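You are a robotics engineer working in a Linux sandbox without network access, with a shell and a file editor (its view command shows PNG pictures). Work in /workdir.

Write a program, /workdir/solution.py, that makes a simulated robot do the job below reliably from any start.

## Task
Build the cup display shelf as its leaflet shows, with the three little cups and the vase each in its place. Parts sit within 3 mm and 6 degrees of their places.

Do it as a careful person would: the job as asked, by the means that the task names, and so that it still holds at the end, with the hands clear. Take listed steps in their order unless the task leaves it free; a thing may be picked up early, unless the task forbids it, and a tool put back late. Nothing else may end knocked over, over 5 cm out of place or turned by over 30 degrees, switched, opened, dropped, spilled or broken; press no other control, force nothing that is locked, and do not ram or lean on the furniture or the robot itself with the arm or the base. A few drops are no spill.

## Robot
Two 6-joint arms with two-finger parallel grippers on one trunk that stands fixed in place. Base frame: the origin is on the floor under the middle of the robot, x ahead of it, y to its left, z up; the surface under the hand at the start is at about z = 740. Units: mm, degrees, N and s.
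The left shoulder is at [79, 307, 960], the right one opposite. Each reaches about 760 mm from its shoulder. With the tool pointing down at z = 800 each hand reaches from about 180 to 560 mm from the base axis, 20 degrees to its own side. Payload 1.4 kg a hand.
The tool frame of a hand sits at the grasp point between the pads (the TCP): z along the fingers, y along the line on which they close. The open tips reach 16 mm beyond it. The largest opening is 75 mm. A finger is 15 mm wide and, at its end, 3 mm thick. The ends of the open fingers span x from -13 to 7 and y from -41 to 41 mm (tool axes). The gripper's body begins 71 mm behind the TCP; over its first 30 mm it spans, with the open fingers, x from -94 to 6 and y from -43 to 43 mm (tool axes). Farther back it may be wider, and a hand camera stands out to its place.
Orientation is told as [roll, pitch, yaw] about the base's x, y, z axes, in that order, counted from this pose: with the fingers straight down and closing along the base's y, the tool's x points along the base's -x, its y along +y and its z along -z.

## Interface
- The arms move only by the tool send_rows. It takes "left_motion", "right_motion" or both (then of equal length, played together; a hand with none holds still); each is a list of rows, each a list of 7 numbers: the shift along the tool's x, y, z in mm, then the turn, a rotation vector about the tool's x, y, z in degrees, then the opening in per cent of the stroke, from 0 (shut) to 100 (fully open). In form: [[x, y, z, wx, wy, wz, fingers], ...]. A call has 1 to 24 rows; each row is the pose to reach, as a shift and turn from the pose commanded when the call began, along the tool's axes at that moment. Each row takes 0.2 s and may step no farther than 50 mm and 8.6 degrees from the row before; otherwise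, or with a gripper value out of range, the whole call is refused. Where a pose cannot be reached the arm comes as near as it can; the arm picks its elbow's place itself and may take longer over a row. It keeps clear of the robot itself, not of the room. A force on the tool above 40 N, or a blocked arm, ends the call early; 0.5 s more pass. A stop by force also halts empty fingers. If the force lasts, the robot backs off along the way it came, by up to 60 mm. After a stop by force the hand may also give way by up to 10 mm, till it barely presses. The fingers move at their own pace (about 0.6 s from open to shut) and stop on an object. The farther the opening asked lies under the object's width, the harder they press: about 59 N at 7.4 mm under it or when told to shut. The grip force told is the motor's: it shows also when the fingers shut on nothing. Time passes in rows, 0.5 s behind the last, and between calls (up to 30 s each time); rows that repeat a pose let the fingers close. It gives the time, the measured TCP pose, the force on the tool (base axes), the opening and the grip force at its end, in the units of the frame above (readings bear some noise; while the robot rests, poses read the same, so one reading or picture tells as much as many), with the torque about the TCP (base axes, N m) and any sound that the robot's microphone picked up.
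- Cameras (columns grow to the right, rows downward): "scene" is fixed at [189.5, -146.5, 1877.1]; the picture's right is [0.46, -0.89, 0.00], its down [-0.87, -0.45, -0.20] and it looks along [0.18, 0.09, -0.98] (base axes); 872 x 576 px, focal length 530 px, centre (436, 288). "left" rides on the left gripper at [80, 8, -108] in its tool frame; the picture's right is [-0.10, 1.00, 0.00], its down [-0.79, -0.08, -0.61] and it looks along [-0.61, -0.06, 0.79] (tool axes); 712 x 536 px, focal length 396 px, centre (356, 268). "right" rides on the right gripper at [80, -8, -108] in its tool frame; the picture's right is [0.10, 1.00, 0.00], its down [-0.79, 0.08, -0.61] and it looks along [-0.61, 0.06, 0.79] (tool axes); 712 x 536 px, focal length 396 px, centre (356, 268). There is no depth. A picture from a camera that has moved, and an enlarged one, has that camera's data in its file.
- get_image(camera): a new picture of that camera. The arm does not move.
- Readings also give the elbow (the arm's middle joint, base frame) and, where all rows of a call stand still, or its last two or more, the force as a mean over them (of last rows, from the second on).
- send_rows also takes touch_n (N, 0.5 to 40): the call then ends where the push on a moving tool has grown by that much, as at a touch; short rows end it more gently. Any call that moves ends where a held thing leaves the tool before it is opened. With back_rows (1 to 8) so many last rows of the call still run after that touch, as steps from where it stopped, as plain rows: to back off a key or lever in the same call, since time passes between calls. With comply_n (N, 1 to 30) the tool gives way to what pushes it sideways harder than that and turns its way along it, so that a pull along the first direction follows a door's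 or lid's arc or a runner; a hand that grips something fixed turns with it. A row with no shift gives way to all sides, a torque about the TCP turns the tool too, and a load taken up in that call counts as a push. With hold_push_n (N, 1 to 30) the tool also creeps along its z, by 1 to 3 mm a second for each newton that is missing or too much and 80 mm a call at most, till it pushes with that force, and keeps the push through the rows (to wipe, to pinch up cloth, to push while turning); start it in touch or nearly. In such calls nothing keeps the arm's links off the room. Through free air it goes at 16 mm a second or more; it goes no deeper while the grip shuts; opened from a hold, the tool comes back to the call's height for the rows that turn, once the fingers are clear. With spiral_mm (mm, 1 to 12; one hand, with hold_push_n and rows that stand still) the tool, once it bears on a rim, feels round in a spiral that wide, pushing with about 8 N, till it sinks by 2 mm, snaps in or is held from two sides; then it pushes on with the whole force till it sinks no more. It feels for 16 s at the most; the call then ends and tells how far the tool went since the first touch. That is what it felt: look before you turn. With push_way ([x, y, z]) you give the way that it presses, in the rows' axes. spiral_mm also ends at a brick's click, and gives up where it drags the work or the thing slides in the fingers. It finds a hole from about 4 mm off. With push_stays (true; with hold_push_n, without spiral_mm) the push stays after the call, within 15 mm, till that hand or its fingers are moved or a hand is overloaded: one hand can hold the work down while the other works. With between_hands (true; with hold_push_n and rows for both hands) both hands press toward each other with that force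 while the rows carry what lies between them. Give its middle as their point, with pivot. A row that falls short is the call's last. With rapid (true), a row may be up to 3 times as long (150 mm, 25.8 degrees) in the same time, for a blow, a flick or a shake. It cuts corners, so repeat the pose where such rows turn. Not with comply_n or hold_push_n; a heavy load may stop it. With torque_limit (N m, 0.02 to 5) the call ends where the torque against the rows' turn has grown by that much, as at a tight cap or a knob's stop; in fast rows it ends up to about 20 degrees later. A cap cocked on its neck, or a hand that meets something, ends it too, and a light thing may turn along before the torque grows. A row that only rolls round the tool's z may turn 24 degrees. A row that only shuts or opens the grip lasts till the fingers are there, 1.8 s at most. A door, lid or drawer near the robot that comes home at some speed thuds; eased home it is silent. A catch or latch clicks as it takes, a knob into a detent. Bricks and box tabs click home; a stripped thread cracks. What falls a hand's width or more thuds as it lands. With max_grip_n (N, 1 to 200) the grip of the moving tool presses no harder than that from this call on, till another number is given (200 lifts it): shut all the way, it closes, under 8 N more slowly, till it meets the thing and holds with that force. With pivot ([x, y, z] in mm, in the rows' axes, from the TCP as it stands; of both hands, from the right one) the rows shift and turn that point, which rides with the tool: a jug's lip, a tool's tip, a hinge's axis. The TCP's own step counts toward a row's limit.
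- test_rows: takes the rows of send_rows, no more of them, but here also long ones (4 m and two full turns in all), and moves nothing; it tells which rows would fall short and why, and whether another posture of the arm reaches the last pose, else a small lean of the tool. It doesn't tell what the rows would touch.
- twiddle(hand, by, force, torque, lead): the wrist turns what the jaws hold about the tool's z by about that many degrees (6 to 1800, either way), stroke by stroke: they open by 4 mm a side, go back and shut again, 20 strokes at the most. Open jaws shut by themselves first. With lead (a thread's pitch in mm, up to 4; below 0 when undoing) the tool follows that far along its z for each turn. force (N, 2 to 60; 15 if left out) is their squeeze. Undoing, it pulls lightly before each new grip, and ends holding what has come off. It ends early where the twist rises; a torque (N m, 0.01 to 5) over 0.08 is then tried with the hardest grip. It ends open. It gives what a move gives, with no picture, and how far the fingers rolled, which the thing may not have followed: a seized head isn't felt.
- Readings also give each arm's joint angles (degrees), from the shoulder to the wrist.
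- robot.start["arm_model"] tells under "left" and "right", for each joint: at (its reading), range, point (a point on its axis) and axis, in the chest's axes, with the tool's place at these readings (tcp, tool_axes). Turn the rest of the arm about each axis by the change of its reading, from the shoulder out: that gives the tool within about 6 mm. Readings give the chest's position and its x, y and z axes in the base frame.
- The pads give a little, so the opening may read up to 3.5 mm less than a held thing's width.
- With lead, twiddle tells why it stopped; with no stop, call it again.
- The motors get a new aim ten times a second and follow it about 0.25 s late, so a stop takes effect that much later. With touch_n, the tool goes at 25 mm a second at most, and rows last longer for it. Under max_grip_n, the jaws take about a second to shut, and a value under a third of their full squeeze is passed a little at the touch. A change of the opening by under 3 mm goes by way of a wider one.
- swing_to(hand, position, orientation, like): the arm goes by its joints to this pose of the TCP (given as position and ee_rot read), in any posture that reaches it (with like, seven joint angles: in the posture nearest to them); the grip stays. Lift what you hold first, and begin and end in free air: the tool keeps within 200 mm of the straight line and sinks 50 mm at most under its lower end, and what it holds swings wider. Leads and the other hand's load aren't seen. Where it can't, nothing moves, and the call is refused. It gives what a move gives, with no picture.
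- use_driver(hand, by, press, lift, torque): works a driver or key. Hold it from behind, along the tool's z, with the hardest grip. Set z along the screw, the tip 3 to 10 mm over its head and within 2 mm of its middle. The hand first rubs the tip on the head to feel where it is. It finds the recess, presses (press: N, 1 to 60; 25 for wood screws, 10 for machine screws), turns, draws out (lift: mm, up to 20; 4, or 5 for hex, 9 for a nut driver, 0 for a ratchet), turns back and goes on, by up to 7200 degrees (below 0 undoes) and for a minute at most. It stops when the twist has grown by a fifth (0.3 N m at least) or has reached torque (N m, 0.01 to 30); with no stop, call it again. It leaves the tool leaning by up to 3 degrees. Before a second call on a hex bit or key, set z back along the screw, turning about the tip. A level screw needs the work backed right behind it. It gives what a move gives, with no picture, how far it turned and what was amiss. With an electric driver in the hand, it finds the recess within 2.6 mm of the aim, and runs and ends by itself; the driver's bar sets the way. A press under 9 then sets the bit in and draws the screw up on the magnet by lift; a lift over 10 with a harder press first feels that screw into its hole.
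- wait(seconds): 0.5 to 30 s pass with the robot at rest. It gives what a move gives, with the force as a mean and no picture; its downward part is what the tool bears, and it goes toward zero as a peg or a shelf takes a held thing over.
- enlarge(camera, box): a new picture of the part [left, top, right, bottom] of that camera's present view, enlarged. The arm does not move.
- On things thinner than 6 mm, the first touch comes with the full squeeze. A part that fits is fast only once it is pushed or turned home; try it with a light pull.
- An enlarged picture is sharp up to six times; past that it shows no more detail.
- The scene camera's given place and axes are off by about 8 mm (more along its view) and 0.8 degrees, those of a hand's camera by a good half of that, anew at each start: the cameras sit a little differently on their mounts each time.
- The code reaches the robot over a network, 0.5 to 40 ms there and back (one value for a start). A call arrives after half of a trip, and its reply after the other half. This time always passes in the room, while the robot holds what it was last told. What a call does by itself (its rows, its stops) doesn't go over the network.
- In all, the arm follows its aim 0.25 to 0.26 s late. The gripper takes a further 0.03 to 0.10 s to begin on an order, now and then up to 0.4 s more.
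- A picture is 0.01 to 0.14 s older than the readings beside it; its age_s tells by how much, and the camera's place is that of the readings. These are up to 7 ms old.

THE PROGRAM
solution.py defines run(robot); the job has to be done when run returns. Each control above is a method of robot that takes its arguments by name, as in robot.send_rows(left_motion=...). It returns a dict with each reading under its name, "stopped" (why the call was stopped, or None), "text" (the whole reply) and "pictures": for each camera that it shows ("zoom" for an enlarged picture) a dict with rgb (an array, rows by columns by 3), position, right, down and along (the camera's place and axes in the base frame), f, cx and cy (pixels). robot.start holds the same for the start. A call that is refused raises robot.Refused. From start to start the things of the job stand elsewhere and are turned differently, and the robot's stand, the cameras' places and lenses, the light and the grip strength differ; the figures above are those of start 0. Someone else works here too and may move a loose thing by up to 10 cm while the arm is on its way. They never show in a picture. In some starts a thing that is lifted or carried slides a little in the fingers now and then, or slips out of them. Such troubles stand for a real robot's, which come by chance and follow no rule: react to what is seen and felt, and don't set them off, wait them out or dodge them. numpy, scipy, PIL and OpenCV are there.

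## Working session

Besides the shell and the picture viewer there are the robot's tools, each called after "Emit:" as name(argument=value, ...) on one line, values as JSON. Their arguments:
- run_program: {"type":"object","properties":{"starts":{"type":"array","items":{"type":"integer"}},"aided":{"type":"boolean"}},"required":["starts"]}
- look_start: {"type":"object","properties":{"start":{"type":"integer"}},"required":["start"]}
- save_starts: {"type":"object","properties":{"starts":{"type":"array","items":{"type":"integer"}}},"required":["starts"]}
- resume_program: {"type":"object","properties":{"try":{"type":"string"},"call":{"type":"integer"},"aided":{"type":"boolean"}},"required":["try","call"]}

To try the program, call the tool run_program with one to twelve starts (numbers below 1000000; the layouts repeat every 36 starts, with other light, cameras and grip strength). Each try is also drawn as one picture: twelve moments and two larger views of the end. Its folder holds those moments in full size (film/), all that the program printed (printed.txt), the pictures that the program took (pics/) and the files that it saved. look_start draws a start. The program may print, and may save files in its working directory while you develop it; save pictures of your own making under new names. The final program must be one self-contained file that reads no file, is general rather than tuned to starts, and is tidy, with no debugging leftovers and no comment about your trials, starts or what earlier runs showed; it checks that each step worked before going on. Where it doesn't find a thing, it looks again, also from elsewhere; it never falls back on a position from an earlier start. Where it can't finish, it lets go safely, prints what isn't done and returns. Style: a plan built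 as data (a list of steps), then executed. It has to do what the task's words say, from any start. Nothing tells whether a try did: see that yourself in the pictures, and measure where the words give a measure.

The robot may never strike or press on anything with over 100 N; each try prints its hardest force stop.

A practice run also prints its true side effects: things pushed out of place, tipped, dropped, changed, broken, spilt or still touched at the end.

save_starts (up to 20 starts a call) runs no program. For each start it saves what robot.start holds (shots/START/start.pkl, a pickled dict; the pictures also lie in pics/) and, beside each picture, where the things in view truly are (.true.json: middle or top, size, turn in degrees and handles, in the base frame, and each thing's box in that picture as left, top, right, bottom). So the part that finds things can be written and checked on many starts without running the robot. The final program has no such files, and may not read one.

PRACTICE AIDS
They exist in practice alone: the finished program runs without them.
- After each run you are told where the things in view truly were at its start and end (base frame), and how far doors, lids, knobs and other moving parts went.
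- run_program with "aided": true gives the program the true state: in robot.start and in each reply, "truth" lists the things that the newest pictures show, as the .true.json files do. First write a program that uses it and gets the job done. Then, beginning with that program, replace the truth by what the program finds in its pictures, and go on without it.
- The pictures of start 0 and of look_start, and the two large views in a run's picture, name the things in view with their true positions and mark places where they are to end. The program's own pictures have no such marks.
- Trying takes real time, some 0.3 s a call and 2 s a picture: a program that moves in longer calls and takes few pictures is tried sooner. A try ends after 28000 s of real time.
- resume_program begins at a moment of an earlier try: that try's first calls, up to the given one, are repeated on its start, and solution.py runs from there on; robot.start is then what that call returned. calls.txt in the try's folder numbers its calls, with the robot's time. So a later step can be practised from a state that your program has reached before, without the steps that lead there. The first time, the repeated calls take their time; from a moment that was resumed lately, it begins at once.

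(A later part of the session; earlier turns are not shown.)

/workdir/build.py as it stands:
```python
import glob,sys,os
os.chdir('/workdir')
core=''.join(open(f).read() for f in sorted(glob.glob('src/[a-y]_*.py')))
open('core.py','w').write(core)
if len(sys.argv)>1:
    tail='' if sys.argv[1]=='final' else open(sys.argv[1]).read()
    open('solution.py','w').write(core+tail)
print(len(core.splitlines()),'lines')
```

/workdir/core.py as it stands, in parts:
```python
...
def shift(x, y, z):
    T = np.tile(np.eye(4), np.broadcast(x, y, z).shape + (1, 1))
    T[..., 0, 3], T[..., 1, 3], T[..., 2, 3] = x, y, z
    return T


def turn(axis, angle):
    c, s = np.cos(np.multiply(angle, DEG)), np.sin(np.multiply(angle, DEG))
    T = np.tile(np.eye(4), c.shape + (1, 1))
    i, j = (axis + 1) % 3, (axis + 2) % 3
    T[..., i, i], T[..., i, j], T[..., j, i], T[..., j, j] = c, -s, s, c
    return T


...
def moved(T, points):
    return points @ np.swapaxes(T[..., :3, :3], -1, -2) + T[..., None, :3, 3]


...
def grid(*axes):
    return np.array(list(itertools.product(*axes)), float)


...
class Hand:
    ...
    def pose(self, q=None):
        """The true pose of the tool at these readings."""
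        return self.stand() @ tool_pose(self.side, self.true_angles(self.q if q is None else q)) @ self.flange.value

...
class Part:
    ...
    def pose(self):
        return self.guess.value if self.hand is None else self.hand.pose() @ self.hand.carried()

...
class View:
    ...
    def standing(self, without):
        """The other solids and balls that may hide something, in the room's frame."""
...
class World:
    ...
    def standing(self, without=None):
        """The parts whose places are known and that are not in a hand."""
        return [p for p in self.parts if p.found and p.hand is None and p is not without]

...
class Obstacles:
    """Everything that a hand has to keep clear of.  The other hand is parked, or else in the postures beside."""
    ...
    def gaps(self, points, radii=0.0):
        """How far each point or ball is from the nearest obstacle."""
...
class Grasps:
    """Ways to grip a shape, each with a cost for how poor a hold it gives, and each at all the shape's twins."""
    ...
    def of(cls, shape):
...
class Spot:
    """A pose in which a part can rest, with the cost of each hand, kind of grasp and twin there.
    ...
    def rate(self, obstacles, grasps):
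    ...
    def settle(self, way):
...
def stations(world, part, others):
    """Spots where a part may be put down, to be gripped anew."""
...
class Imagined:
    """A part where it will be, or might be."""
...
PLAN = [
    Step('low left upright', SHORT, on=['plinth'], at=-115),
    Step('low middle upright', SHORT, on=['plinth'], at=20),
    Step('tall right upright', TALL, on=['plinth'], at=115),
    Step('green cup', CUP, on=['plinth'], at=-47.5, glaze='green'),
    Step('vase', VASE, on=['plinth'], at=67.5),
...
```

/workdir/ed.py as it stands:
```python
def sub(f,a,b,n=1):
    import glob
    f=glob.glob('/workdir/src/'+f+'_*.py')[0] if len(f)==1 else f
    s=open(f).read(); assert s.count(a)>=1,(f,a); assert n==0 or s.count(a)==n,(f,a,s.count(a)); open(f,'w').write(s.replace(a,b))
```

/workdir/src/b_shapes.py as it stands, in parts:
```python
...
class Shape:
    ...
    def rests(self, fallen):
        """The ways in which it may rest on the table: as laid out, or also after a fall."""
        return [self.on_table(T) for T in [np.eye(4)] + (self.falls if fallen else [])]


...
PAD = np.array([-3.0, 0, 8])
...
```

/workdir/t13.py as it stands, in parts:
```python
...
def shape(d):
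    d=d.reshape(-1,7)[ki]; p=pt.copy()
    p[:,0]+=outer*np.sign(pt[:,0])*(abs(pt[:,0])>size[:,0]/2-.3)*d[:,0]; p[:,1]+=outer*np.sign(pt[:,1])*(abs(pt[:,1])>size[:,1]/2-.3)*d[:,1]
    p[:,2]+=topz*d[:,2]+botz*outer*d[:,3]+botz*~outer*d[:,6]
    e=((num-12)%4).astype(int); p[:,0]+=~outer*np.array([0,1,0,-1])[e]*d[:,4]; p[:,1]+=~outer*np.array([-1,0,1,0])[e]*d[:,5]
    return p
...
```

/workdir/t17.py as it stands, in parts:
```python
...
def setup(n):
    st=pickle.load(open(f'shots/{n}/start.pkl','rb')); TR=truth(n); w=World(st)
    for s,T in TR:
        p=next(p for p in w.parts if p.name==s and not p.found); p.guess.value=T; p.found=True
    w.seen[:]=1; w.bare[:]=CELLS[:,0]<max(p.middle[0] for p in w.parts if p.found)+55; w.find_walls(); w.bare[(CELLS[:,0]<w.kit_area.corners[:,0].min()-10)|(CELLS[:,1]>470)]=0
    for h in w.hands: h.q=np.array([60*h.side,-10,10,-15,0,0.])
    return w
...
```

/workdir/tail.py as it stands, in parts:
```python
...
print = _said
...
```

```bash
cd /workdir; sed -n 205,290p src/b_*.py; cat src/g_*.py; cat u11.py; cat tail.py
```

```text
SHORT, TALL, CREST = Upright(55), Upright(122), Crest()
FOUR_SLOT = Board('yellow', 165, (-67.5, -42.5, 42.5, 67.5))
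THREE_SLOT = Board('yellow', 150, (-60, 0, 60))
TOP_BOARD = Board('red', 219, (-95.5, -72.5, 72.5, 95.5))
CUP = Vessel('glaze', 0.63, [[(14.3, 0), (14.6, 2.8)], [(14.6, 2.8), (22.35, 12.7), (23.05, 32.25)]],
             rims=[(23.05, 32.25), (20.4, 32.25)], grips=[(22, 45), (15.5, 45)], falls=[88, 180])
VASE = Vessel('black', 0.54, [[(14.8, 0), (20.75, 12.9), (20.75, 39.5), (7.7, 60.8)], [(7.7, 60.8), (7.7, 77)],
                              [(7.7, 77), (11.07, 82.35)]], rims=[(11.07, 82.35)], grips=[(71, 22), (30, 41)], falls=[90])

HOLDER_SLOTS = {(x, y): None for x in (-75, -25, 25, 75) for y in (-40, 40)}
HOLDER_SLOTS.update({(-75, -40): SHORT, (-25, -40): SHORT, (25, 40): SHORT, (75, 40): SHORT,
                     (-75, 40): TALL, (-25, 40): TALL})
PLATFORM = box((-67, 167), (-437, 437), (775, 853))
POLE = box((-50, 50), (-50, 50), (850, 1900))
HOLDER = Slab('pale', (200, 150, 16), (), foot=0.0, bevel=0.1)
HOLDER.edges = np.concatenate([HOLDER.edges] + [rectangle(x, 7, 14, 16) + (0, y, 0) for x, y in HOLDER_SLOTS])


# ---------------------------------------------------------------- the gripper, in the tool's frame

def finger_piece(*levels):
    """A piece of the +y finger from (z, near x, far x, inner y, outer y) levels; y counts from the pad."""
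    return np.array([(x, y, z) for z, near, far, inner, outer in levels for x in (near, far) for y in (inner, outer)])


FINGER = [finger_piece((16, 2, -8, 0, 2.5), (13, 4, -11, 0, 3), (-11, 4, -31, 0.5, 7.6)),
          finger_piece((-11, 4, -31, 0.5, 7.6), (-30, 4, -49, 1.8, 15.8), (-47, 4, -70, 1.8, 23.2)),
          finger_piece((-47, 4, -74, 1.8, 23.2), (-57, 6, -98, 1.8, 23), (-66, 6.5, -98, 1.8, 23))]
FINGER_SOLIDS = {1: [Solid(p) for p in FINGER], -1: [Solid(p * (1, -1, 1)) for p in FINGER]}
FINGER_EDGES = np.array([[(4.04, 2.48, 14.69), (3.49, 7.53, -10.72)], [(3.49, 7.53, -10.72), (3.38, 23.16, -47.56)],
                         [(3.38, 23.16, -47.56), (6.5, 22.77, -62.54)], [(1.55, -0.04, 16), (-7.15, -0.12, 15.69)],
                         [(-7.15, -0.12, 15.69), (-19.73, -0.11, 1.58)], [(-19.73, -0.11, 1.58), (-47.63, 1.82, -29.3)]])
PALM = box((-98, 7), (-50, 50), (-88, -59))
SLIDER = box((-98, 7), (-23, 23), (-70, -57))
PAD = np.array([-3.0, 0, 8])
MOUNTS = {'left': motion([79.6, 7.9, -108.5, -28.44, -31.38, 91.75]),
          'right': motion([79.3, -7.8, -108.5, -30.58, -27.72, 81.06])}


def gripper_solids(width):
    fingers = [(solid, shift(0, side * width / 2, 0)) for side in (1, -1) for solid in FINGER_SOLIDS[side]]
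    return fingers + [(PALM, np.eye(4))] + [(SLIDER, shift(0, side * width / 2, 0)) for side in (1, -1)]


FINGER_WIRE = np.concatenate([s.wire(step) for s, step in zip(FINGER_SOLIDS[1] + [SLIDER], (3, 5, 8, 12))])
PALM_WIRE = PALM.wire(12)


def gripper_points(width):
    finger = FINGER_WIRE + (0, width / 2, 0)
    return np.r_[finger, finger * (1, -1, 1), PALM_WIRE]


class Fingers:
    """The outline of the fingers, which tells where a hand's camera sits."""
    profile, solids = None, []

    def __init__(self, width):
        edges = FINGER_EDGES + (0, width / 2, 0)
        self.edges = np.r_[edges, edges * (1, -1, 1)]


def balls(start, end, radius, count):
    return np.c_[np.linspace(start, end, count), np.full(count, radius)]


ARM_BALLS = {0: balls((10, 0, -40), (20, 0, 0), 55, 2),
             1: np.r_[balls((0, 0, 50), (0, 0, 215), 42, 5), [(0, 0, 264, 55)]],
             2: np.r_[[(30, 0, 45, 56)], balls((75, 0, 60), (215, 0, 60), 38, 5)],
             3: np.array([(0, 0, 0, 46), (35, 0, -30, 36), (60, 0, -74, 44)], float),
             6: np.r_[balls((-44, 0, -105), (-44, 0, -180), 35, 4), balls((-5, 0, -122), (67, 0, -122), 9, 7),
                      [(88, 0, -119, 24), (-78, 0, -102, 26)]]}


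def arm_balls(side, q):
    """Balls that cover an arm above its palm: centre and radius."""
    F = frames(side, q)
    centres = np.concatenate([moved(F[j], b[:, :3]) for j, b in ARM_BALLS.items()], -2)
    radii = np.concatenate([b[:, 3] for b in ARM_BALLS.values()])
    return np.concatenate([centres, np.broadcast_to(radii[:, None], centres.shape[:-1] + (1,))], -1)


# ---------------------------------------------------------------- moving an arm

FRICTION = np.array([0.37, 0.3, 0.8, 0.72, 0.65, 0.59])
FRICTION_BY_REACH = np.array([0, 0.0028, 0, 0, 0, 0])
LEAST_MOVE = np.array([0.07, 0.04, 0.04, 0.04, 0.13, 0.2])
JOINT_GROUPS = grid(*[(0, 1)] * 4)[:, [0, 1, 1, 1, 2, 3]] > 0
GROUP_SCATTER = JOINT_GROUPS @ np.square([0.45, 0.4, 0.4, 0.4, 0.3, 0.2])


class Setback(Exception):
    """Something did not go as planned; the step is taken up anew from what is seen."""


class Arm:
    """Drives a hand.  Its joints stick within a degree or so of their aim, so the aim leads by that much."""

    def __init__(self, robot, world, hand):
        self.robot, self.world, self.hand = robot, world, hand
        self.aim, self.opening = hand.q.copy(), 75.0
        self.droop, self.friction = np.array([0, 0.15, 0.25, -0.08, 0, 0]), FRICTION.copy()

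    def send(self, path, **options):
        """Aims at these readings, one after the other."""
        side, path = self.hand.side, np.r_[[self.aim], path - self.droop]
        loaded = [hand for hand in self.world.hands if hand.part]
        poses = tool_pose(side, path)
        steps = between(poses[:-1], poses[1:])
        counts = np.maximum(length(steps[:, :3]) / 45, length(steps[:, 3:]) / 7.2).astype(int) + 1
        path = np.concatenate([np.linspace(a, b, n + 1)[1:] for a, b, n in zip(path, path[1:], counts)])
        for aims in np.array_split(path, (len(path) + 23) // 24):
            rows = between(tool_pose(side, self.aim), tool_pose(side, aims))
            rows = np.c_[rows, np.full(len(rows), self.opening / 0.75)]
            try:
                reply = self.robot.send_rows(**{self.hand.name + '_motion': rows.tolist()}, **options)
            except self.robot.Refused as refusal:
                raise Setback(str(refusal)) from refusal
            self.world.read(reply)
            self.aim = aims[-1]
            if reply['stopped'] or 'out of reach' in reply['text']:
                self.anchor()
                raise Setback(reply['stopped'] or 'the arm falls short')
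            if not all(hand.part for hand in loaded):
                raise Setback('it has slipped out')

    def anchor(self):
        """After a stop the aim is not known, so it is set to where the arm is."""
        name, reply = self.hand.name, self.world.reply
        self.aim = self.hand.q.copy()
        with contextlib.suppress(self.robot.Refused):
            self.world.read(self.robot.swing_to(hand=name, position=reply[name + '_position'],
                                                orientation=reply[name + '_ee_rot'], like=reply[name + '_joint angles']))

    def led(self, path):
        """The aims that make the joints follow a path of readings."""
        hand = self.hand
        moving = np.ptp(path, axis=0) > LEAST_MOVE
        reach = length(frames(hand.side, path[1:])[4][:, :2, 3] - hand.shoulder[:2, 3])
        lead = np.sign(np.diff(path, axis=0)) * (self.friction + FRICTION_BY_REACH * reach[:, None])
        return np.where(moving, path[1:] + lead, path[0])

    def follow(self, paths, free=True):
        """Goes along paths of readings; in free air it also learns how far the joints lag and droop."""
        aims, last = np.concatenate([self.led(path)[[*range(len(path) - 1), -1]] for path in paths]), paths[-1]
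        self.send(np.r_[aims, aims[-1:], last[-1:]])
        if free:
            way = np.sign(last[-1] - last[-2]) * (np.ptp(last, axis=0) > LEAST_MOVE)
            short = 0.1 * (last[-1] - self.hand.q).clip(-0.5, 0.5) * np.abs(way)
            self.friction, self.droop = self.friction + short * way, self.droop - short
        else:
            self.hand.drift.loosen(0.7 * DRIFT)

    def travel(self, goal):
        """Goes to these readings along a path that keeps clear of everything."""
        world = self.world
        vias = Obstacles(world, self.hand, world.standing(), [world.other(self.hand).q]).route(goal)
        if vias is None:
            raise Setback('no free path')
        legs = []
        for a, b in zip([self.hand.q] + vias, vias):
            share = np.linspace(0, 1, int(length((b - a) * JOINT_WEIGHTS) / 28) + 4)[:, None]
            legs.append(a + (b - a) * (share - 0.12 * np.sin(2 * np.pi * share)))
        self.follow(legs)

    def readings(self, tools):
        q = self.hand.readings(tools)
        if room_to_limits(np.atleast_2d(q)).min() < 0.5:
            raise Setback('out of reach')
        return q

    def slide(self, tool, free=True):
        """Goes straight to a pose of the tool."""
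        start = self.hand.pose()
        way = between(start, tool)
        shares = np.linspace(0, 1, int(max(length(way[:3]) / 5, length(way[3:]) / 2)) + 3)
        shares = shares - 0.1 * np.sin(2 * np.pi * shares)
        self.follow([self.readings(np.array([start @ motion(way * share) for share in shares]))], free)

    def ease(self, tool, within, points, free=True):
        """Brings points that ride with the tool close to where they are at this pose.

        Each move of a joint scatters a little, so only the joints that are worth it are moved again.
        """
        hand, goal = self.hand, self.readings(tool)
        if length((hand.pose() - tool)[:3, 3]) > 5:
            self.slide(tool, free)
        for _ in range(4):
            options = np.where(JOINT_GROUPS, goal, hand.q)
            misses = length((moved(hand.pose(options), points) - moved(tool, points)) * (1, 1, 0.45)).max(1)
            best = (misses ** 2 + GROUP_SCATTER).argmin()
            if misses[0] < within or best == 0:
                return
            self.follow([np.linspace(hand.q, options[best], 3)], free)

    def jaws(self, opening, **options):
        self.opening = opening
        self.send(np.array([self.aim + self.droop] * 2), **options)
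from t17 import *
R=np.random.default_rng(int(sys.argv[1])); n=int(sys.argv[1]); names=sys.argv[2].split(',')
w=setup(n); placed={'plinth':w.plinth}; later=w.standing()
for st in PLAN:
    goal=st.goal(placed); c=[p for p in later if p.shape is st.shape and isinstance(p,Part)]
    if not c: continue
    p=c[0]; later.remove(p)
    if st.name in names:
        p.support=None
        for rest in p.shape.rests(True)[1:]:
            out=[]
            while len(out)<3:
                p.guess.value=shift(R.uniform(260,560),R.uniform(-400,400),0)@turn(Z,R.uniform(0,360))@rest
                ob=Obstacles(w,w.hands[0],later); ob.floor=0
                if ob.gaps(moved(p.pose,p.shape.skin)).min()<40: continue
                t=time.time(); plan=plan_transfer(w,p,goal,later)
                out.append('(%.0f %.0f) '%tuple(p.middle[:2])+(show(plan) if plan else 'NONE lift=%d'%can_lift(w,p,later))+' %.0fs'%(time.time()-t))
            print(st.name,rest[2,:3].round(1),*out,sep='\n    ',flush=True)
    p.found=False; placed[st.name]=Imagined(p.shape,goal.pose); later.append(placed[st.name])


# ======== development only
import pickle, time, os, sys, json, io, traceback
_LOG = open('log.txt', 'w', buffering=1); _T0 = time.time(); _S = dict(calls=0, looks=0, time=0.0)
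np.set_printoptions(precision=2, suppress=True, linewidth=200)
_SHAPES = dict(PLINTH=PLINTH, HOLDER=HOLDER, SHORT=SHORT, TALL=TALL, CREST=CREST, FOUR_SLOT=FOUR_SLOT, THREE_SLOT=THREE_SLOT, TOP_BOARD=TOP_BOARD, CUP=CUP, VASE=VASE)
_CLASSES = {k: v for k, v in globals().items() if isinstance(v, type) and v.__module__ == __name__}
def log(*a): print('[%4.0f c%d t%.0f]' % (time.time() - _T0, _S['calls'], _S['time']), *a, file=_LOG)
class _P(pickle.Pickler):
    def persistent_id(self, o):
        if isinstance(o, Shape): return next(k for k, v in _SHAPES.items() if v is o)
        if isinstance(o, type) and _CLASSES.get(o.__name__) is o: return o.__name__
        if isinstance(o, _Robot): return 'ROBOT'
def _dump(o, f):
    with open(f, 'wb') as h: _P(h).dump(o)
def _load(f, robot):
    u = pickle.Unpickler(open(f, 'rb')); u.persistent_load = lambda k: robot if k == 'ROBOT' else globals()[k]; return u.load()
class _Robot:
    def __init__(s, r): s.r = r; s.start = r.start; s.Refused = r.Refused
    def __getattr__(s, n):
        def f(**k):
            _S['calls'] += 1
            try: rep = getattr(s.r, n)(**k)
            except s.Refused as e: log('REFUSED', n, e); raise
            _S['time'] = rep.get('time', _S['time']); _S['last'] = rep
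            if n == 'get_image': _S['pic'] = rep['pictures'][k['camera']]
            else:
                more = [l for l in rep['text'].split('\n') if not l.startswith(('left_', 'right_', 'chest', 'time')) and 'joints allow a turn' not in l and l.strip()]
                if rep.get('stopped') or n != 'send_rows' or any(l not in _S.setdefault('seen', set()) or 'ound' in l for l in more): log('REPLY', n, rep.get('stopped'), '|'.join(more)[:400]); _S.setdefault('seen', set()).update(more)
            return rep
        return f
def _overlay(view):
    img = view.picture.rgb.copy(); C = view.camera()[0]
    for p in view.world.parts:
        if not p.found or p.last_fit is None: continue
        s = view.sight([p]); T = inv(C) @ p.pose; pts, w, _ = s.samples(T)
        if not len(pts): continue
        uv, n, _ = s.project(T, pts, w); o, st = view.picture.nearest_edge(uv, n, 2.)
        col = (0, 255, 0) if p.last_fit.good else (255, 0, 0)
        for u, a, b in zip(uv, o, st): cv2.circle(img, (int(u[0] * 16), int(u[1] * 16)), 10, col if abs(a) < 1.2 and b > .3 else (255, 0, 255), -1, cv2.LINE_AA, 4)
    return img
def _wrap(cls, name, before=None, after=None):
    f = getattr(cls, name)
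    def g(self, *a, **k):
        x = before(self, *a, **k) if before else None
        r = f(self, *a, **k)
        if after: after(self, x, r, *a, **k)
        return r
    setattr(cls, name, g)
def _short(p): return p.name.replace(' upright', '').replace('-slot board', '').replace(' board', '') + str(_S['b'].world.parts.index(p))
def _look0(b, hand=None):
    _S['looks'] += 1; _dump((b.world, hand), 'looks/%03d.pkl' % _S['looks'])
    return {p: (p.found, p.pose) for p in b.world.parts}
def _look1(b, was, view, hand=None):
    n = _S['looks']; d = dict(_S['pic']); cv2.imwrite('looks/%03d.png' % n, d.pop('rgb')[..., ::-1]); pickle.dump(d, open('looks/%03d.cam' % n, 'wb'))
    cv2.imwrite('looks/%03d.jpg' % n, _overlay(view)[..., ::-1]); out = []
    for p in b.world.parts:
        f = p.last_fit; d = length(was[p][1][:3, 3] - p.pose[:3, 3])
        if was[p][0] != p.found: out.append(('+' if p.found else 'LOST:') + _short(p) + str(p.pose[:3, 3].round().astype(int)))
        elif f is not None and (p.hand or not f.good or d > 3 or p is _S.get('part')): out.append('%s%s(%.2f n%d d%.1f)' % ('' if f.good else '!', _short(p), f.match, f.count, d))
    log('look', n, hand.name if hand else 'scene', '%d good' % sum(bool(p.last_fit and p.last_fit.good) for p in b.world.parts), *out)
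_wrap(Builder, 'look', _look0, _look1)
def _moved(tag):
    def after(arm, q0, r, goal, *a, **k):
        q0, c0 = q0; a = ['x%d' % (_S['calls'] - c0)]
        h = arm.hand; T = goal if goal.ndim == 2 else h.pose(goal); q = h.readings(T); e = between(T, h.pose())
        log('  ', tag, h.name[0], *a, *k, 'way %.0f' % length(h.pose(q0)[:3, 3] - T[:3, 3]), 'err', (h.pose() - T)[:3, 3].round(1), '%.1fdeg' % length(e[3:]), 'dq', h.q - q, 'F', _S['last'].get(h.name + '_wrist_force'), 'w%.1f' % h.width)
        print(json.dumps([tag, h.name, list(a), list(k), *[x.round(3).tolist() for x in (q0, q, h.q, arm.aim)], h.part.name if h.part else None]), file=_MOV)
    return after
_MOV = open('moves.txt', 'w', buffering=1)
for _n in ('travel', 'slide', 'ease'): _wrap(Arm, _n, lambda arm, *a, **k: (arm.hand.q.copy(), _S['calls']), _moved(_n))
_wrap(Arm, 'jaws', None, lambda arm, x, r, o, **k: log('   jaws', o, 'w%.1f' % arm.hand.width, 'N', _S['last'][arm.hand.name + '_gripper_force']))
def _tr0(b, part, leg, step=None, final=False):
    h, g, s = leg.hand, leg.grasp, leg.spot; _S['part'] = part; tl = lambda T: np.degrees(np.arccos(-T[2, 2])); A, B = part.pose @ g.pose, s.pose @ leg.twin @ g.pose
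    log('TRANSFER', _short(part), h.name, 'w%.0f depth %.0f tilt %.0f>%.0f' % (g.width, g.depth, tl(A), tl(B)), part.pose[:3, 3].round(), '->', s.pose[:3, 3].round(), 'GOAL' if final else 'station', 'q', h.readings(A).round(), h.readings(B).round())
_wrap(Builder, 'transfer', _tr0)
_print = print
def _said(*a, **k):
    _print(*a, **k)
    if not k: log('SAID', *a)
print = _said
def _snap(b, tag):
    _dump((b, tag, {k: _S[k] for k in ('calls', 'time')}), 'snap_%d.pkl' % _S['calls']); log('=====', tag, 'snapshot at call', _S['calls'])
_wrap(Builder, 'attempt', lambda b, step: _snap(b, step.name))
_wrap(Builder, 'review', lambda b: _snap(b, 'review'))
_wrap(Builder, 'think_ahead', lambda b: _snap(b, 'think'))
def vagueness(self, part, support):
    """How uncertain the level place of a part's feet over a support is."""
    T, rows = relative(support.estimate(), part.estimate())
    spreads = [self.belief.spread(T[:2, :3] @ adjoint(shift(*-foot))[:3] @ rows) for foot in part.shape.feet]
    return np.sqrt(np.linalg.eigvalsh(spreads).max())

World.vagueness = vagueness
def _w0(b, hand, tool, support, used): return b.world.vagueness(hand.part, support)
_wrap(Builder, 'watch', _w0, lambda b, x, r, hand, tool, support, used: log('WATCH %.2f' % x, 'far %.0f' % length(b.world.other(hand).camera()[0][:3, 3] - hand.part.middle)))
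_wrap(Builder, 'inspect', None, lambda b, x, r, hand, support=None: hand.part and b.world.plinth.found and log('   vague %.2f' % b.world.vagueness(hand.part, b.world.plinth)))
def _init1(b, x, r, robot): _S['b'] = b
_wrap(Builder, '__init__', None, _init1)
_R = np.random.default_rng(int(os.getcwd().split('start')[-1]) + 1000 * int(os.getcwd().split('/')[-1][:3]) if 'start' in os.getcwd() else 0); _CFG = json.load(open('/workdir/dev.json'))
def _take1(w, x, r, hand, part, grasp):
    _S['fuse'] = None
    if part not in _S.setdefault('dropped', set()) and _R.random() < _CFG.get('drop', 0):
        _S['fuse'] = _R.choice(4, p=[.2, .3, .38, .12]) if part.shape.profile is None else _R.choice(3, p=[.45, .4, .15])
_wrap(World, 'take', None, _take1)
_follow = Arm.follow
def _follow1(arm, paths, free=True):
    part = arm.hand.part
    if part and _S.get('fuse') is not None:
        _S['fuse'] -= 1
        if _S['fuse'] < 0:
            _S['fuse'] = None; _S['dropped'].add(part); path = np.concatenate([paths[0]] + [p[1:] for p in paths[1:]])
            _follow(arm, [path[:_R.integers(2, len(path) + 1)]], False); log('DROP', _short(part), part.middle.round())
            arm.jaws(min(arm.hand.grasp.width + 8, 75)); arm.jaws(0, max_grip_n=200); arm.jaws(0); log('NOT DROPPED')
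    _follow(arm, paths, free)
Arm.follow = _follow1
_wrap(Builder, 'shove', lambda b, part, hand, first, last: log('SHOVE', _short(part), hand.name, first[:3, 3].round(), last[:3, 3].round()))
_wrap(Builder, 'make_way', lambda b, part, goal: log('MAKEWAY', _short(part), part.pose.round(2)[:3].tolist()))
_run = run
def run(robot):
    os.makedirs('looks', exist_ok=True); robot = _Robot(robot); cfg = json.load(open('/workdir/dev.json'))
    try:
        if cfg.get('resume'):
            b, tag, st = _load(cfg['resume'], robot); _S.update(st); _S['b'] = b; b.__dict__.setdefault('creep', {})
            if tag == 'think': b.think_ahead()
            if cfg.get('until'): del PLAN[[s.name for s in PLAN].index(cfg['until']) + 1:]
            b.build(); b.put_aside(); b.clear_hands()
        elif cfg.get('survey'):
            b = Builder(robot); b.survey(); _snap(b, 'think')
            print('missing', [p.name for p in b.world.parts if not p.found])
        elif cfg.get('until'):
            del PLAN[[s.name for s in PLAN].index(cfg['until']) + 1:]; _run(robot)
        else: _run(robot)
    except Exception:
        log(traceback.format_exc()); print('CRASH')
    finally:
        b = _S['b']; _snap(b, 'end')
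        for p in b.world.parts: log('end', _short(p), p.found, p.middle.round(1), (inv(b.world.plinth.pose) @ p.pose)[:3, 3].round(1) if p in b.placed.values() else '')
```

```bash
cd /workdir; cat t17.py; grep -h SAID runs/01[5-8]_*/log.txt | sed 's/.*SAID//' | sed 's/^[^:]*://' | sort | uniq -c | sort -rn; grep -l "slipped out" runs/01[0-8]_*/log.txt
```

```text
from dev import *
from core import *
import time,sys,os
def setup(n):
    st=pickle.load(open(f'shots/{n}/start.pkl','rb')); TR=truth(n); w=World(st)
    for s,T in TR:
        p=next(p for p in w.parts if p.name==s and not p.found); p.guess.value=T; p.found=True
    w.seen[:]=1; w.bare[:]=CELLS[:,0]<max(p.middle[0] for p in w.parts if p.found)+55; w.find_walls(); w.bare[(CELLS[:,0]<w.kit_area.corners[:,0].min()-10)|(CELLS[:,1]>470)]=0
    for h in w.hands: h.q=np.array([60*h.side,-10,10,-15,0,0.])
    return w
class Ghost:
    def __init__(s,a,b): s.shape,s.pose=a,b
tl=lambda T:np.degrees(np.arccos(-T[2,2]))
def show(plan): return '%.0f'%plan[0]+''.join('[%s w%.0f t%.0f q%.0f]'%(l.hand.name[0],l.grasp.width,tl(T),l.hand.readings(T)[2]) for l in plan[1] for T in [l.spot.pose@l.twin@l.grasp.pose])
if __name__=='__main__':
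  for n in map(int,sys.argv[1:]):
    w=setup(n); placed={'plinth':w.plinth}; out=[]; t0=time.time(); later=w.standing()
    for st in PLAN:
        goal=st.goal(placed); c=[p for p in later if p.shape is st.shape and isinstance(p,Part)]
        if st.glaze: c=c[:1]
        if not c: out.append(st.name+':missing'); continue
        t=time.time(); plan,p=min([(plan_transfer(w,p,goal,[x for x in later if x is not p]),p) for p in c],key=lambda x:cost_of(x[0]))
        later.remove(p); txt=st.name.replace('upright','').replace(' ','')[:7]+' '+(show(plan) if plan else 'none')
        if cost_of(plan)>HARD:
            e=plan_transfer(w,p,goal,w.standing(p),later)
            if cost_of(e)<cost_of(plan)-1:
                txt+=' EARLY '+show(e)+str(e[1][-2].spot.pose[:2,3].round()); p.guess.value=e[1][-2].spot.pose
            elif not plan: txt+=' FAIL!!!'
        t=time.time()-t
        if cost_of(plan)>float(os.environ.get('C',10)) or t>8: out.append(txt+('(%.0fs)'%t if t>5 else ''))
        placed[st.name]=Ghost(p.shape,goal.pose); later.append(placed[st.name])
    print(n,'%.0fs'%(time.time()-t0),' | '.join(out),flush=True)
     13  The shelf is built.
      9  there is no way to grip it
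      7  it does not lie as it did
      3  it is not to be seen
      2  the fingers do not get round it
      2  it is hard to get at from this side
      1  three-slot board, top upright, top board, white cup, left crest, right crest
      1  stopped in row 7 (right hand): the held thing left the tool; the commanded pose is now the measured one
      1  right crest
      1  left crest, right crest
      1  it does not go home
```

```bash
cd /workdir; python build.py; OMP_NUM_THREADS=1 timeout 500 python u11.py 12 "left crest,right crest"
```

```text
2342 lines
left crest
    [-1.  0.  0.]
    (335 357) NONE lift=1 5s
    (461 -308) NONE lift=1 5s
    (517 -398) NONE lift=1 4s
right crest
    [-1.  0.  0.]
    (279 349) NONE lift=1 4s
    (320 -293) NONE lift=1 5s
    (266 356) NONE lift=1 5s
```

```bash
cd /workdir; cat > u12.py <<'E'
from t17 import *
R=np.random.default_rng(int(sys.argv[1])); n=int(sys.argv[1]); names=sys.argv[2].split(','); ri=int(sys.argv[3])
w=setup(n); placed={'plinth':w.plinth}; later=w.standing()
for st in PLAN:
    goal=st.goal(placed); c=[p for p in later if p.shape is st.shape and isinstance(p,Part)]
    if not c: continue
    p=c[0]; later.remove(p)
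    if st.name in names:
        p.support=None
        rest=p.shape.rests(True)[ri]
        while True:
            p.guess.value=shift(R.uniform(260,560),R.uniform(-400,400),0)@turn(Z,R.uniform(0,360))@rest
            ob=Obstacles(w,w.hands[0],later); ob.floor=0
            if ob.gaps(moved(p.pose,p.shape.skin)).min()>40: break
        G=Grasps.of(p.shape); obs=[Obstacles(w,h,later) for h in w.hands]
        stops=[s.rate(obs,G) for s in stations(w,p,later)]; start=Spot(p.pose).rate(obs,G); goal.rate(obs,G)
        def ok(spots):
            out=np.zeros((2,len(G.all)),int)
            for s in spots:
                for way in np.argwhere(np.isfinite(s.costs)):
                    way=tuple(way)
                    if out[way[:2]]<3:
                        s.settle(way); out[way[:2]]+=np.isfinite(s.costs[way])
            return out
        groups={'start':[start],'goal':[goal]}
        for s in stops: groups.setdefault(('holder' if s.support else 'table')+str(round(s.pose[2,2])),[]).append(s)
        res={k:ok(v) for k,v in groups.items()}
        print(st.name,{k:len(v) for k,v in groups.items()})
        for i,g in enumerate(G.all):
            if any(r[:,i].any() for r in res.values()):
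                z=g.pose[:3,2]; x=g.pose[:3,0]
                print(i,'w%d'%g.width,(g.pose@shift(*PAD))[:3,3].round(),'z',z.round(2),'x',x.round(2),*['%s%s'%(k,r[:,i]) for k,r in res.items() if r[:,i].any()]) if g.width>20 else 0
        break
    p.found=False; placed[st.name]=Imagined(p.shape,goal.pose); later.append(placed[st.name])
E
OMP_NUM_THREADS=1 timeout 500 python u12.py 12 "left crest" 1
```

```text
left crest {'start': 1, 'goal': 1, 'holder1': 8, 'table1': 67, 'table0': 143}
50 w56 [0. 0. 8.] z [ 0.64  0.   -0.77] x [-0.77  0.   -0.64] table1[3 3]
51 w56 [0. 0. 8.] z [ 0.5   0.   -0.87] x [-0.87  0.   -0.5 ] table1[3 3]
52 w56 [0. 0. 8.] z [ 0.34  0.   -0.94] x [-0.94  0.   -0.34] table1[3 3]
53 w56 [0. 0. 8.] z [ 0.17  0.   -0.98] x [-0.98  0.   -0.17] table1[3 3]
54 w56 [0. 0. 8.] z [ 0.  0. -1.] x [-1.  0. -0.] table1[3 3]
55 w56 [0. 0. 8.] z [-0.17  0.   -0.98] x [-0.98  0.    0.17] table1[3 3]
56 w56 [0. 0. 8.] z [-0.34  0.   -0.94] x [-0.94  0.    0.34] table1[3 3]
57 w56 [0. 0. 8.] z [-0.5   0.   -0.87] x [-0.87  0.    0.5 ] table1[3 3]
58 w56 [0. 0. 8.] z [-0.64  0.   -0.77] x [-0.77  0.    0.64] table1[3 3]
86 w56 [ 0.  0. 12.] z [ 0.77  0.   -0.64] x [-0.64  0.   -0.77] goal[0 1] holder1[2 1] table1[3 3]
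87 w56 [ 0.  0. 12.] z [ 0.64  0.   -0.77] x [-0.77  0.   -0.64] goal[0 1] holder1[3 2] table1[3 3]
88 w56 [ 0.  0. 12.] z [ 0.5   0.   -0.87] x [-0.87  0.   -0.5 ] goal[0 1] holder1[3 1] table1[3 3]
89 w56 [ 0.  0. 12.] z [ 0.34  0.   -0.94] x [-0.94  0.   -0.34] goal[0 1] holder1[3 0] table1[3 3]
90 w56 [ 0.  0. 12.] z [ 0.17  0.   -0.98] x [-0.98  0.   -0.17] goal[0 1] holder1[3 0] table1[3 3]
91 w56 [ 0.  0. 12.] z [ 0.  0. -1.] x [-1.  0. -0.] holder1[3 0] table1[3 3]
92 w56 [ 0.  0. 12.] z [-0.17  0.   -0.98] x [-0.98  0.    0.17] holder1[3 0] table1[3 3]
93 w56 [ 0.  0. 12.] z [-0.34  0.   -0.94] x [-0.94  0.    0.34] holder1[3 0] table1[3 3]
94 w56 [ 0.  0. 12.] z [-0.5   0.   -0.87] x [-0.87  0.    0.5 ] holder1[3 0] table1[3 3]
95 w56 [ 0.  0. 12.] z [-0.64  0.   -0.77] x [-0.77  0.    0.64] holder1[3 0] table1[3 3]
123 w56 [6. 0. 8.] z [ 0.64  0.   -0.77] x [-0.77  0.   -0.64] table1[3 3]
124 w56 [6. 0. 8.] z [ 0.5   0.   -0.87] x [-0.87  0.   -0.5 ] table1[3 3]
125 w56 [6. 0. 8.] z [ 0.34  0.   -0.94] x [-0.94  0.   -0.34] table1[3 3]
126 w56 [6. 0. 8.] z [ 0.17  0.   -0.98] x [-0.98  0.   -0.17] table1[3 3]
127 w56 [6. 0. 8.] z [ 0.  0. -1.] x [-1.  0. -0.] table1[3 3]
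128 w56 [6. 0. 8.] z [-0.17  0.   -0.98] x [-0.98  0.    0.17] table1[3 3]
129 w56 [6. 0. 8.] z [-0.34  0.   -0.94] x [-0.94  0.    0.34] table1[3 3]
130 w56 [6. 0. 8.] z [-0.5   0.   -0.87] x [-0.87  0.    0.5 ] table1[3 3]
131 w56 [6. 0. 8.] z [-0.64  0.   -0.77] x [-0.77  0.    0.64] table1[3 3]
132 w56 [6. 0. 8.] z [-0.77  0.   -0.64] x [-0.64  0.    0.77] table0[3 3]
133 w56 [6. 0. 8.] z [-0.87  0.   -0.5 ] x [-0.5   0.    0.87] table0[3 3]
134 w56 [6. 0. 8.] z [-0.94  0.   -0.34] x [-0.34  0.    0.94] table0[3 3]
135 w56 [6. 0. 8.] z [-0.98  0.   -0.17] x [-0.17  0.    0.98] table0[3 3]
136 w56 [6. 0. 8.] z [-1.  0. -0.] x [-0.  0.  1.] table0[3 3]
137 w56 [6. 0. 8.] z [-0.98  0.    0.17] x [0.17 0.   0.98] start[1 0] table0[3 3]
138 w56 [6. 0. 8.] z [-0.94  0.    0.34] x [0.34 0.   0.94] start[1 0] table0[3 3]
139 w56 [6. 0. 8.] z [-0.87  0.    0.5 ] x [0.5  0.   0.87] start[1 0] table0[3 3]
159 w56 [6. 0. 8.] z [ 0.64  0.   -0.77] x [0.77 0.   0.64] table1[3 3]
160 w56 [6. 0. 8.] z [ 0.5   0.   -0.87] x [0.87 0.   0.5 ] table1[3 3]
161 w56 [6. 0. 8.] z [ 0.34  0.   -0.94] x [0.94 0.   0.34] table1[3 3]
162 w56 [6. 0. 8.] z [ 0.17  0.   -0.98] x [0.98 0.   0.17] table1[3 3]
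163 w56 [6. 0. 8.] z [ 0.  0. -1.] x [1. 0. 0.] table1[3 3]
164 w56 [6. 0. 8.] z [-0.17  0.   -0.98] x [ 0.98  0.   -0.17] table1[3 3]
165 w56 [6. 0. 8.] z [-0.34  0.   -0.94] x [ 0.94  0.   -0.34] table1[3 3]
166 w56 [6. 0. 8.] z [-0.5   0.   -0.87] x [ 0.87  0.   -0.5 ] table1[3 3]
167 w56 [6. 0. 8.] z [-0.64  0.   -0.77] x [ 0.77  0.   -0.64] table1[3 3]
169 w56 [6. 0. 8.] z [-0.87  0.   -0.5 ] x [ 0.5   0.   -0.87] start[1 0] table0[3 3]
170 w56 [6. 0. 8.] z [-0.94  0.   -0.34] x [ 0.34  0.   -0.94] start[1 0] table0[3 3]
171 w56 [6. 0. 8.] z [-0.98  0.   -0.17] x [ 0.17  0.   -0.98] start[1 0] table0[3 3]
172 w56 [6. 0. 8.] z [-1.  0. -0.] x [ 0.  0. -1.] start[1 0] table0[3 3]
173 w56 [6. 0. 8.] z [-0.98  0.    0.17] x [-0.17  0.   -0.98] start[1 0] table0[3 3]
174 w56 [6. 0. 8.] z [-0.94  0.    0.34] x [-0.34  0.   -0.94] start[1 0] table0[3 3]
175 w56 [6. 0. 8.] z [-0.87  0.    0.5 ] x [-0.5   0.   -0.87] start[1 0] table0[3 3]
176 w56 [6. 0. 8.] z [-0.77  0.    0.64] x [-0.64  0.   -0.77] start[1 0] table0[3 3]
194 w56 [ 6.  0. 12.] z [ 0.77  0.   -0.64] x [-0.64  0.   -0.77] goal[0 1] holder1[3 1] table1[3 3]
195 w56 [ 6.  0. 12.] z [ 0.64  0.   -0.77] x [-0.77  0.   -0.64] goal[0 1] holder1[3 1] table1[3 3]
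196 w56 [ 6.  0. 12.] z [ 0.5   0.   -0.87] x [-0.87  0.   -0.5 ] goal[0 1] holder1[3 0] table1[3 3]
197 w56 [ 6.  0. 12.] z [ 0.34  0.   -0.94] x [-0.94  0.   -0.34] goal[0 1] holder1[3 0] table1[3 3]
198 w56 [ 6.  0. 12.] z [ 0.17  0.   -0.98] x [-0.98  0.   -0.17] goal[0 1] holder1[3 0] table1[3 3]
199 w56 [ 6.  0. 12.] z [ 0.  0. -1.] x [-1.  0. -0.] holder1[3 0] table1[3 3]
200 w56 [ 6.  0. 12.] z [-0.17  0.   -0.98] x [-0.98  0.    0.17] holder1[3 0] table1[3 3]
201 w56 [ 6.  0. 12.] z [-0.34  0.   -0.94] x [-0.94  0.    0.34] holder1[3 0] table1[3 3]
202 w56 [ 6.  0. 12.] z [-0.5   0.   -0.87] x [-0.87  0.    0.5 ] holder1[3 0] table1[3 3]
203 w56 [ 6.  0. 12.] z [-0.64  0.   -0.77] x [-0.77  0.    0.64] holder1[3 0] table1[3 3]
204 w56 [ 6.  0. 12.] z [-0.77  0.   -0.64] x [-0.64  0.    0.77] table0[3 3]
205 w56 [ 6.  0. 12.] z [-0.87  0.   -0.5 ] x [-0.5   0.    0.87] table0[3 3]
206 w56 [ 6.  0. 12.] z [-0.94  0.   -0.34] x [-0.34  0.    0.94] table0[3 3]
207 w56 [ 6.  0. 12.] z [-0.98  0.   -0.17] x [-0.17  0.    0.98] table0[3 3]
208 w56 [ 6.  0. 12.] z [-1.  0. -0.] x [-0.  0.  1.] table0[3 3]
209 w56 [ 6.  0. 12.] z [-0.98  0.    0.17] x [0.17 0.   0.98] start[1 0] table0[3 3]
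210 w56 [ 6.  0. 12.] z [-0.94  0.    0.34] x [0.34 0.   0.94] start[1 0] table0[3 3]
211 w56 [ 6.  0. 12.] z [-0.87  0.    0.5 ] x [0.5  0.   0.87] start[1 0] table0[3 3]
231 w56 [ 6.  0. 12.] z [ 0.64  0.   -0.77] x [0.77 0.   0.64] holder1[3 0] table1[3 3]
232 w56 [ 6.  0. 12.] z [ 0.5   0.   -0.87] x [0.87 0.   0.5 ] holder1[3 0] table1[3 3]
233 w56 [ 6.  0. 12.] z [ 0.34  0.   -0.94] x [0.94 0.   0.34] holder1[3 0] table1[3 3]
234 w56 [ 6.  0. 12.] z [ 0.17  0.   -0.98] x [0.98 0.   0.17] holder1[3 0] table1[3 3]
235 w56 [ 6.  0. 12.] z [ 0.  0. -1.] x [1. 0. 0.] holder1[3 0] table1[3 3]
236 w56 [ 6.  0. 12.] z [-0.17  0.   -0.98] x [ 0.98  0.   -0.17] goal[0 1] holder1[3 0] table1[3 3]
237 w56 [ 6.  0. 13.] z [-0.34  0.   -0.94] x [ 0.94  0.   -0.34] goal[0 1] holder1[3 0] table1[3 3]
238 w56 [ 6.  0. 12.] z [-0.5   0.   -0.87] x [ 0.87  0.   -0.5 ] goal[0 1] holder1[3 1] table1[3 3]
239 w56 [ 6.  0. 13.] z [-0.64  0.   -0.77] x [ 0.77  0.   -0.64] goal[0 1] holder1[3 1] table1[3 3]
240 w56 [ 6.  0. 12.] z [-0.77  0.   -0.64] x [ 0.64  0.   -0.77] goal[0 1] holder1[3 2] table1[3 3]
241 w56 [ 6.  0. 12.] z [-0.87  0.   -0.5 ] x [ 0.5   0.   -0.87] start[1 0] table0[3 3]
242 w56 [ 6.  0. 12.] z [-0.94  0.   -0.34] x [ 0.34  0.   -0.94] start[1 0] table0[3 3]
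243 w56 [ 6.  0. 12.] z [-0.98  0.   -0.17] x [ 0.17  0.   -0.98] start[1 0] table0[3 3]
244 w56 [ 6.  0. 12.] z [-1.  0. -0.] x [ 0.  0. -1.] start[1 0] table0[3 3]
245 w56 [ 6.  0. 12.] z [-0.98  0.    0.17] x [-0.17  0.   -0.98] start[1 0] table0[3 3]
246 w56 [ 6.  0. 12.] z [-0.94  0.    0.34] x [-0.34  0.   -0.94] start[1 0] table0[3 3]
247 w56 [ 6.  0. 12.] z [-0.87  0.    0.5 ] x [-0.5   0.   -0.87] start[1 0] table0[3 3]
248 w56 [ 6.  0. 12.] z [-0.77  0.    0.64] x [-0.64  0.   -0.77] start[1 0] table0[3 3]
253 w56 [-6.  0.  8.] z [1. 0. 0.] x [ 0.  0. -1.] start[1 0] table0[3 3]
```

```bash
cd /workdir; cat > p10.py <<'E'
from ed import sub
sub('f', "angles = np.arange(130, 235, 5) if in_slot else np.arange(0, 360, 10)", "angles = np.arange(130, 235, 5) if in_slot else APPROACH_ANGLES")
sub('f', "JOINT_WEIGHTS =", "# With the table below, the tool can lean by about 37 degrees one way and 53 the other: just enough for a quarter turn.\nAPPROACH_ANGLES = np.r_[np.arange(0, 360, 10), grid(range(0, 360, 90), (37.5, 52.5)).sum(1)]\nJOINT_WEIGHTS =")
sub('b', "falls=[88, 180]", "falls=[90, 180]")
E
python p10.py; python build.py; (OMP_NUM_THREADS=1 timeout 550 python u11.py 12 "left crest,right crest,green cup,white cup" > tmp/a.txt &  OMP_NUM_THREADS=1 timeout 550 python u11.py 2 "left crest,right crest,blue cup" > tmp/b.txt; wait); cat tmp/a.txt tmp/b.txt
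```

```text
2344 lines
green cup
    [-1.  0.  0.]
    (279 349) 14[l w45 t0 q39][r w45 t50 q4] 8s
    (266 356) 14[l w45 t10 q14][r w45 t50 q4] 7s
    (311 224) 13[r w45 t52 q3] 8s
green cup
    [-0.  0. -1.]
    (421 47) 22[l w45 t50 q47][r w45 t52 q3] 8s
    (291 -76) 22[l w45 t50 q47][r w45 t52 q3] 8s
    (285 297) 22[l w45 t50 q47][r w45 t52 q3] 8s
white cup
    [-1.  0.  0.]
    (416 -303) 14[r w45 t0 q45][r w45 t60 q7] 9s
    (317 -394) 11[r w45 t52 q20] 9s
    (334 202) 11[l w45 t60 q2] 9s
white cup
    [-0.  0. -1.]
    (271 347) 24[l w45 t50 q47][r w45 t60 q7] 9s
    (319 -355) 23[r w45 t50 q57][l w45 t50 q-7] 9s
    (297 337) 24[l w45 t50 q47][r w45 t60 q7] 9s
left crest
    [-1.  0.  0.]
    (382 -395) 25[r w56 t0 q40][r w56 t52 q46] 6s
    (284 -341) 15[r w56 t52 q46] 6s
    (327 -280) 25[r w56 t0 q40][r w56 t52 q46] 6s
right crest
    [-1.  0.  0.]
    (429 -365) 40[r w56 t0 q40][r w56 t52 q-25][l w12 t40 q-32] 6s
    (331 -398) 30[r w56 t52 q-25][l w12 t40 q-32] 5s
    (272 -79) 42[r w56 t10 q44][r w56 t52 q-25][l w12 t40 q-32] 7s
blue cup
    [-1.  0.  0.]
    (338 -161) 13[r w45 t60 q33] 9s
    (288 80) 7[r w45 t52 q-12] 0s
    (316 -356) 7[r w45 t52 q-12] 0s
blue cup
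    [-0.  0. -1.]
    (450 374) 21[l w45 t50 q23][r w45 t52 q-12] 8s
    (355 339) 21[l w45 t50 q23][r w45 t52 q-12] 8s
    (321 308) 21[l w45 t50 q23][r w45 t52 q-12] 8s
left crest
    [-1.  0.  0.]
    (362 18) 40[l w56 t0 q36][l w56 t52 q6][l w12 t40 q-33] 7s
    (290 -369) 31[r w56 t52 q-29][l w12 t40 q-33] 5s
    (376 379) 40[l w56 t0 q36][l w56 t52 q6][l w12 t40 q-33] 6s
right crest
    [-1.  0.  0.]
    (312 -255) 23[r w56 t10 q-2][r w56 t52 q6] 8s
    (294 -384) 14[r w56 t52 q-3] 6s
    (290 -40) 22[r w56 t0 q30][r w56 t52 q6] 8s
```

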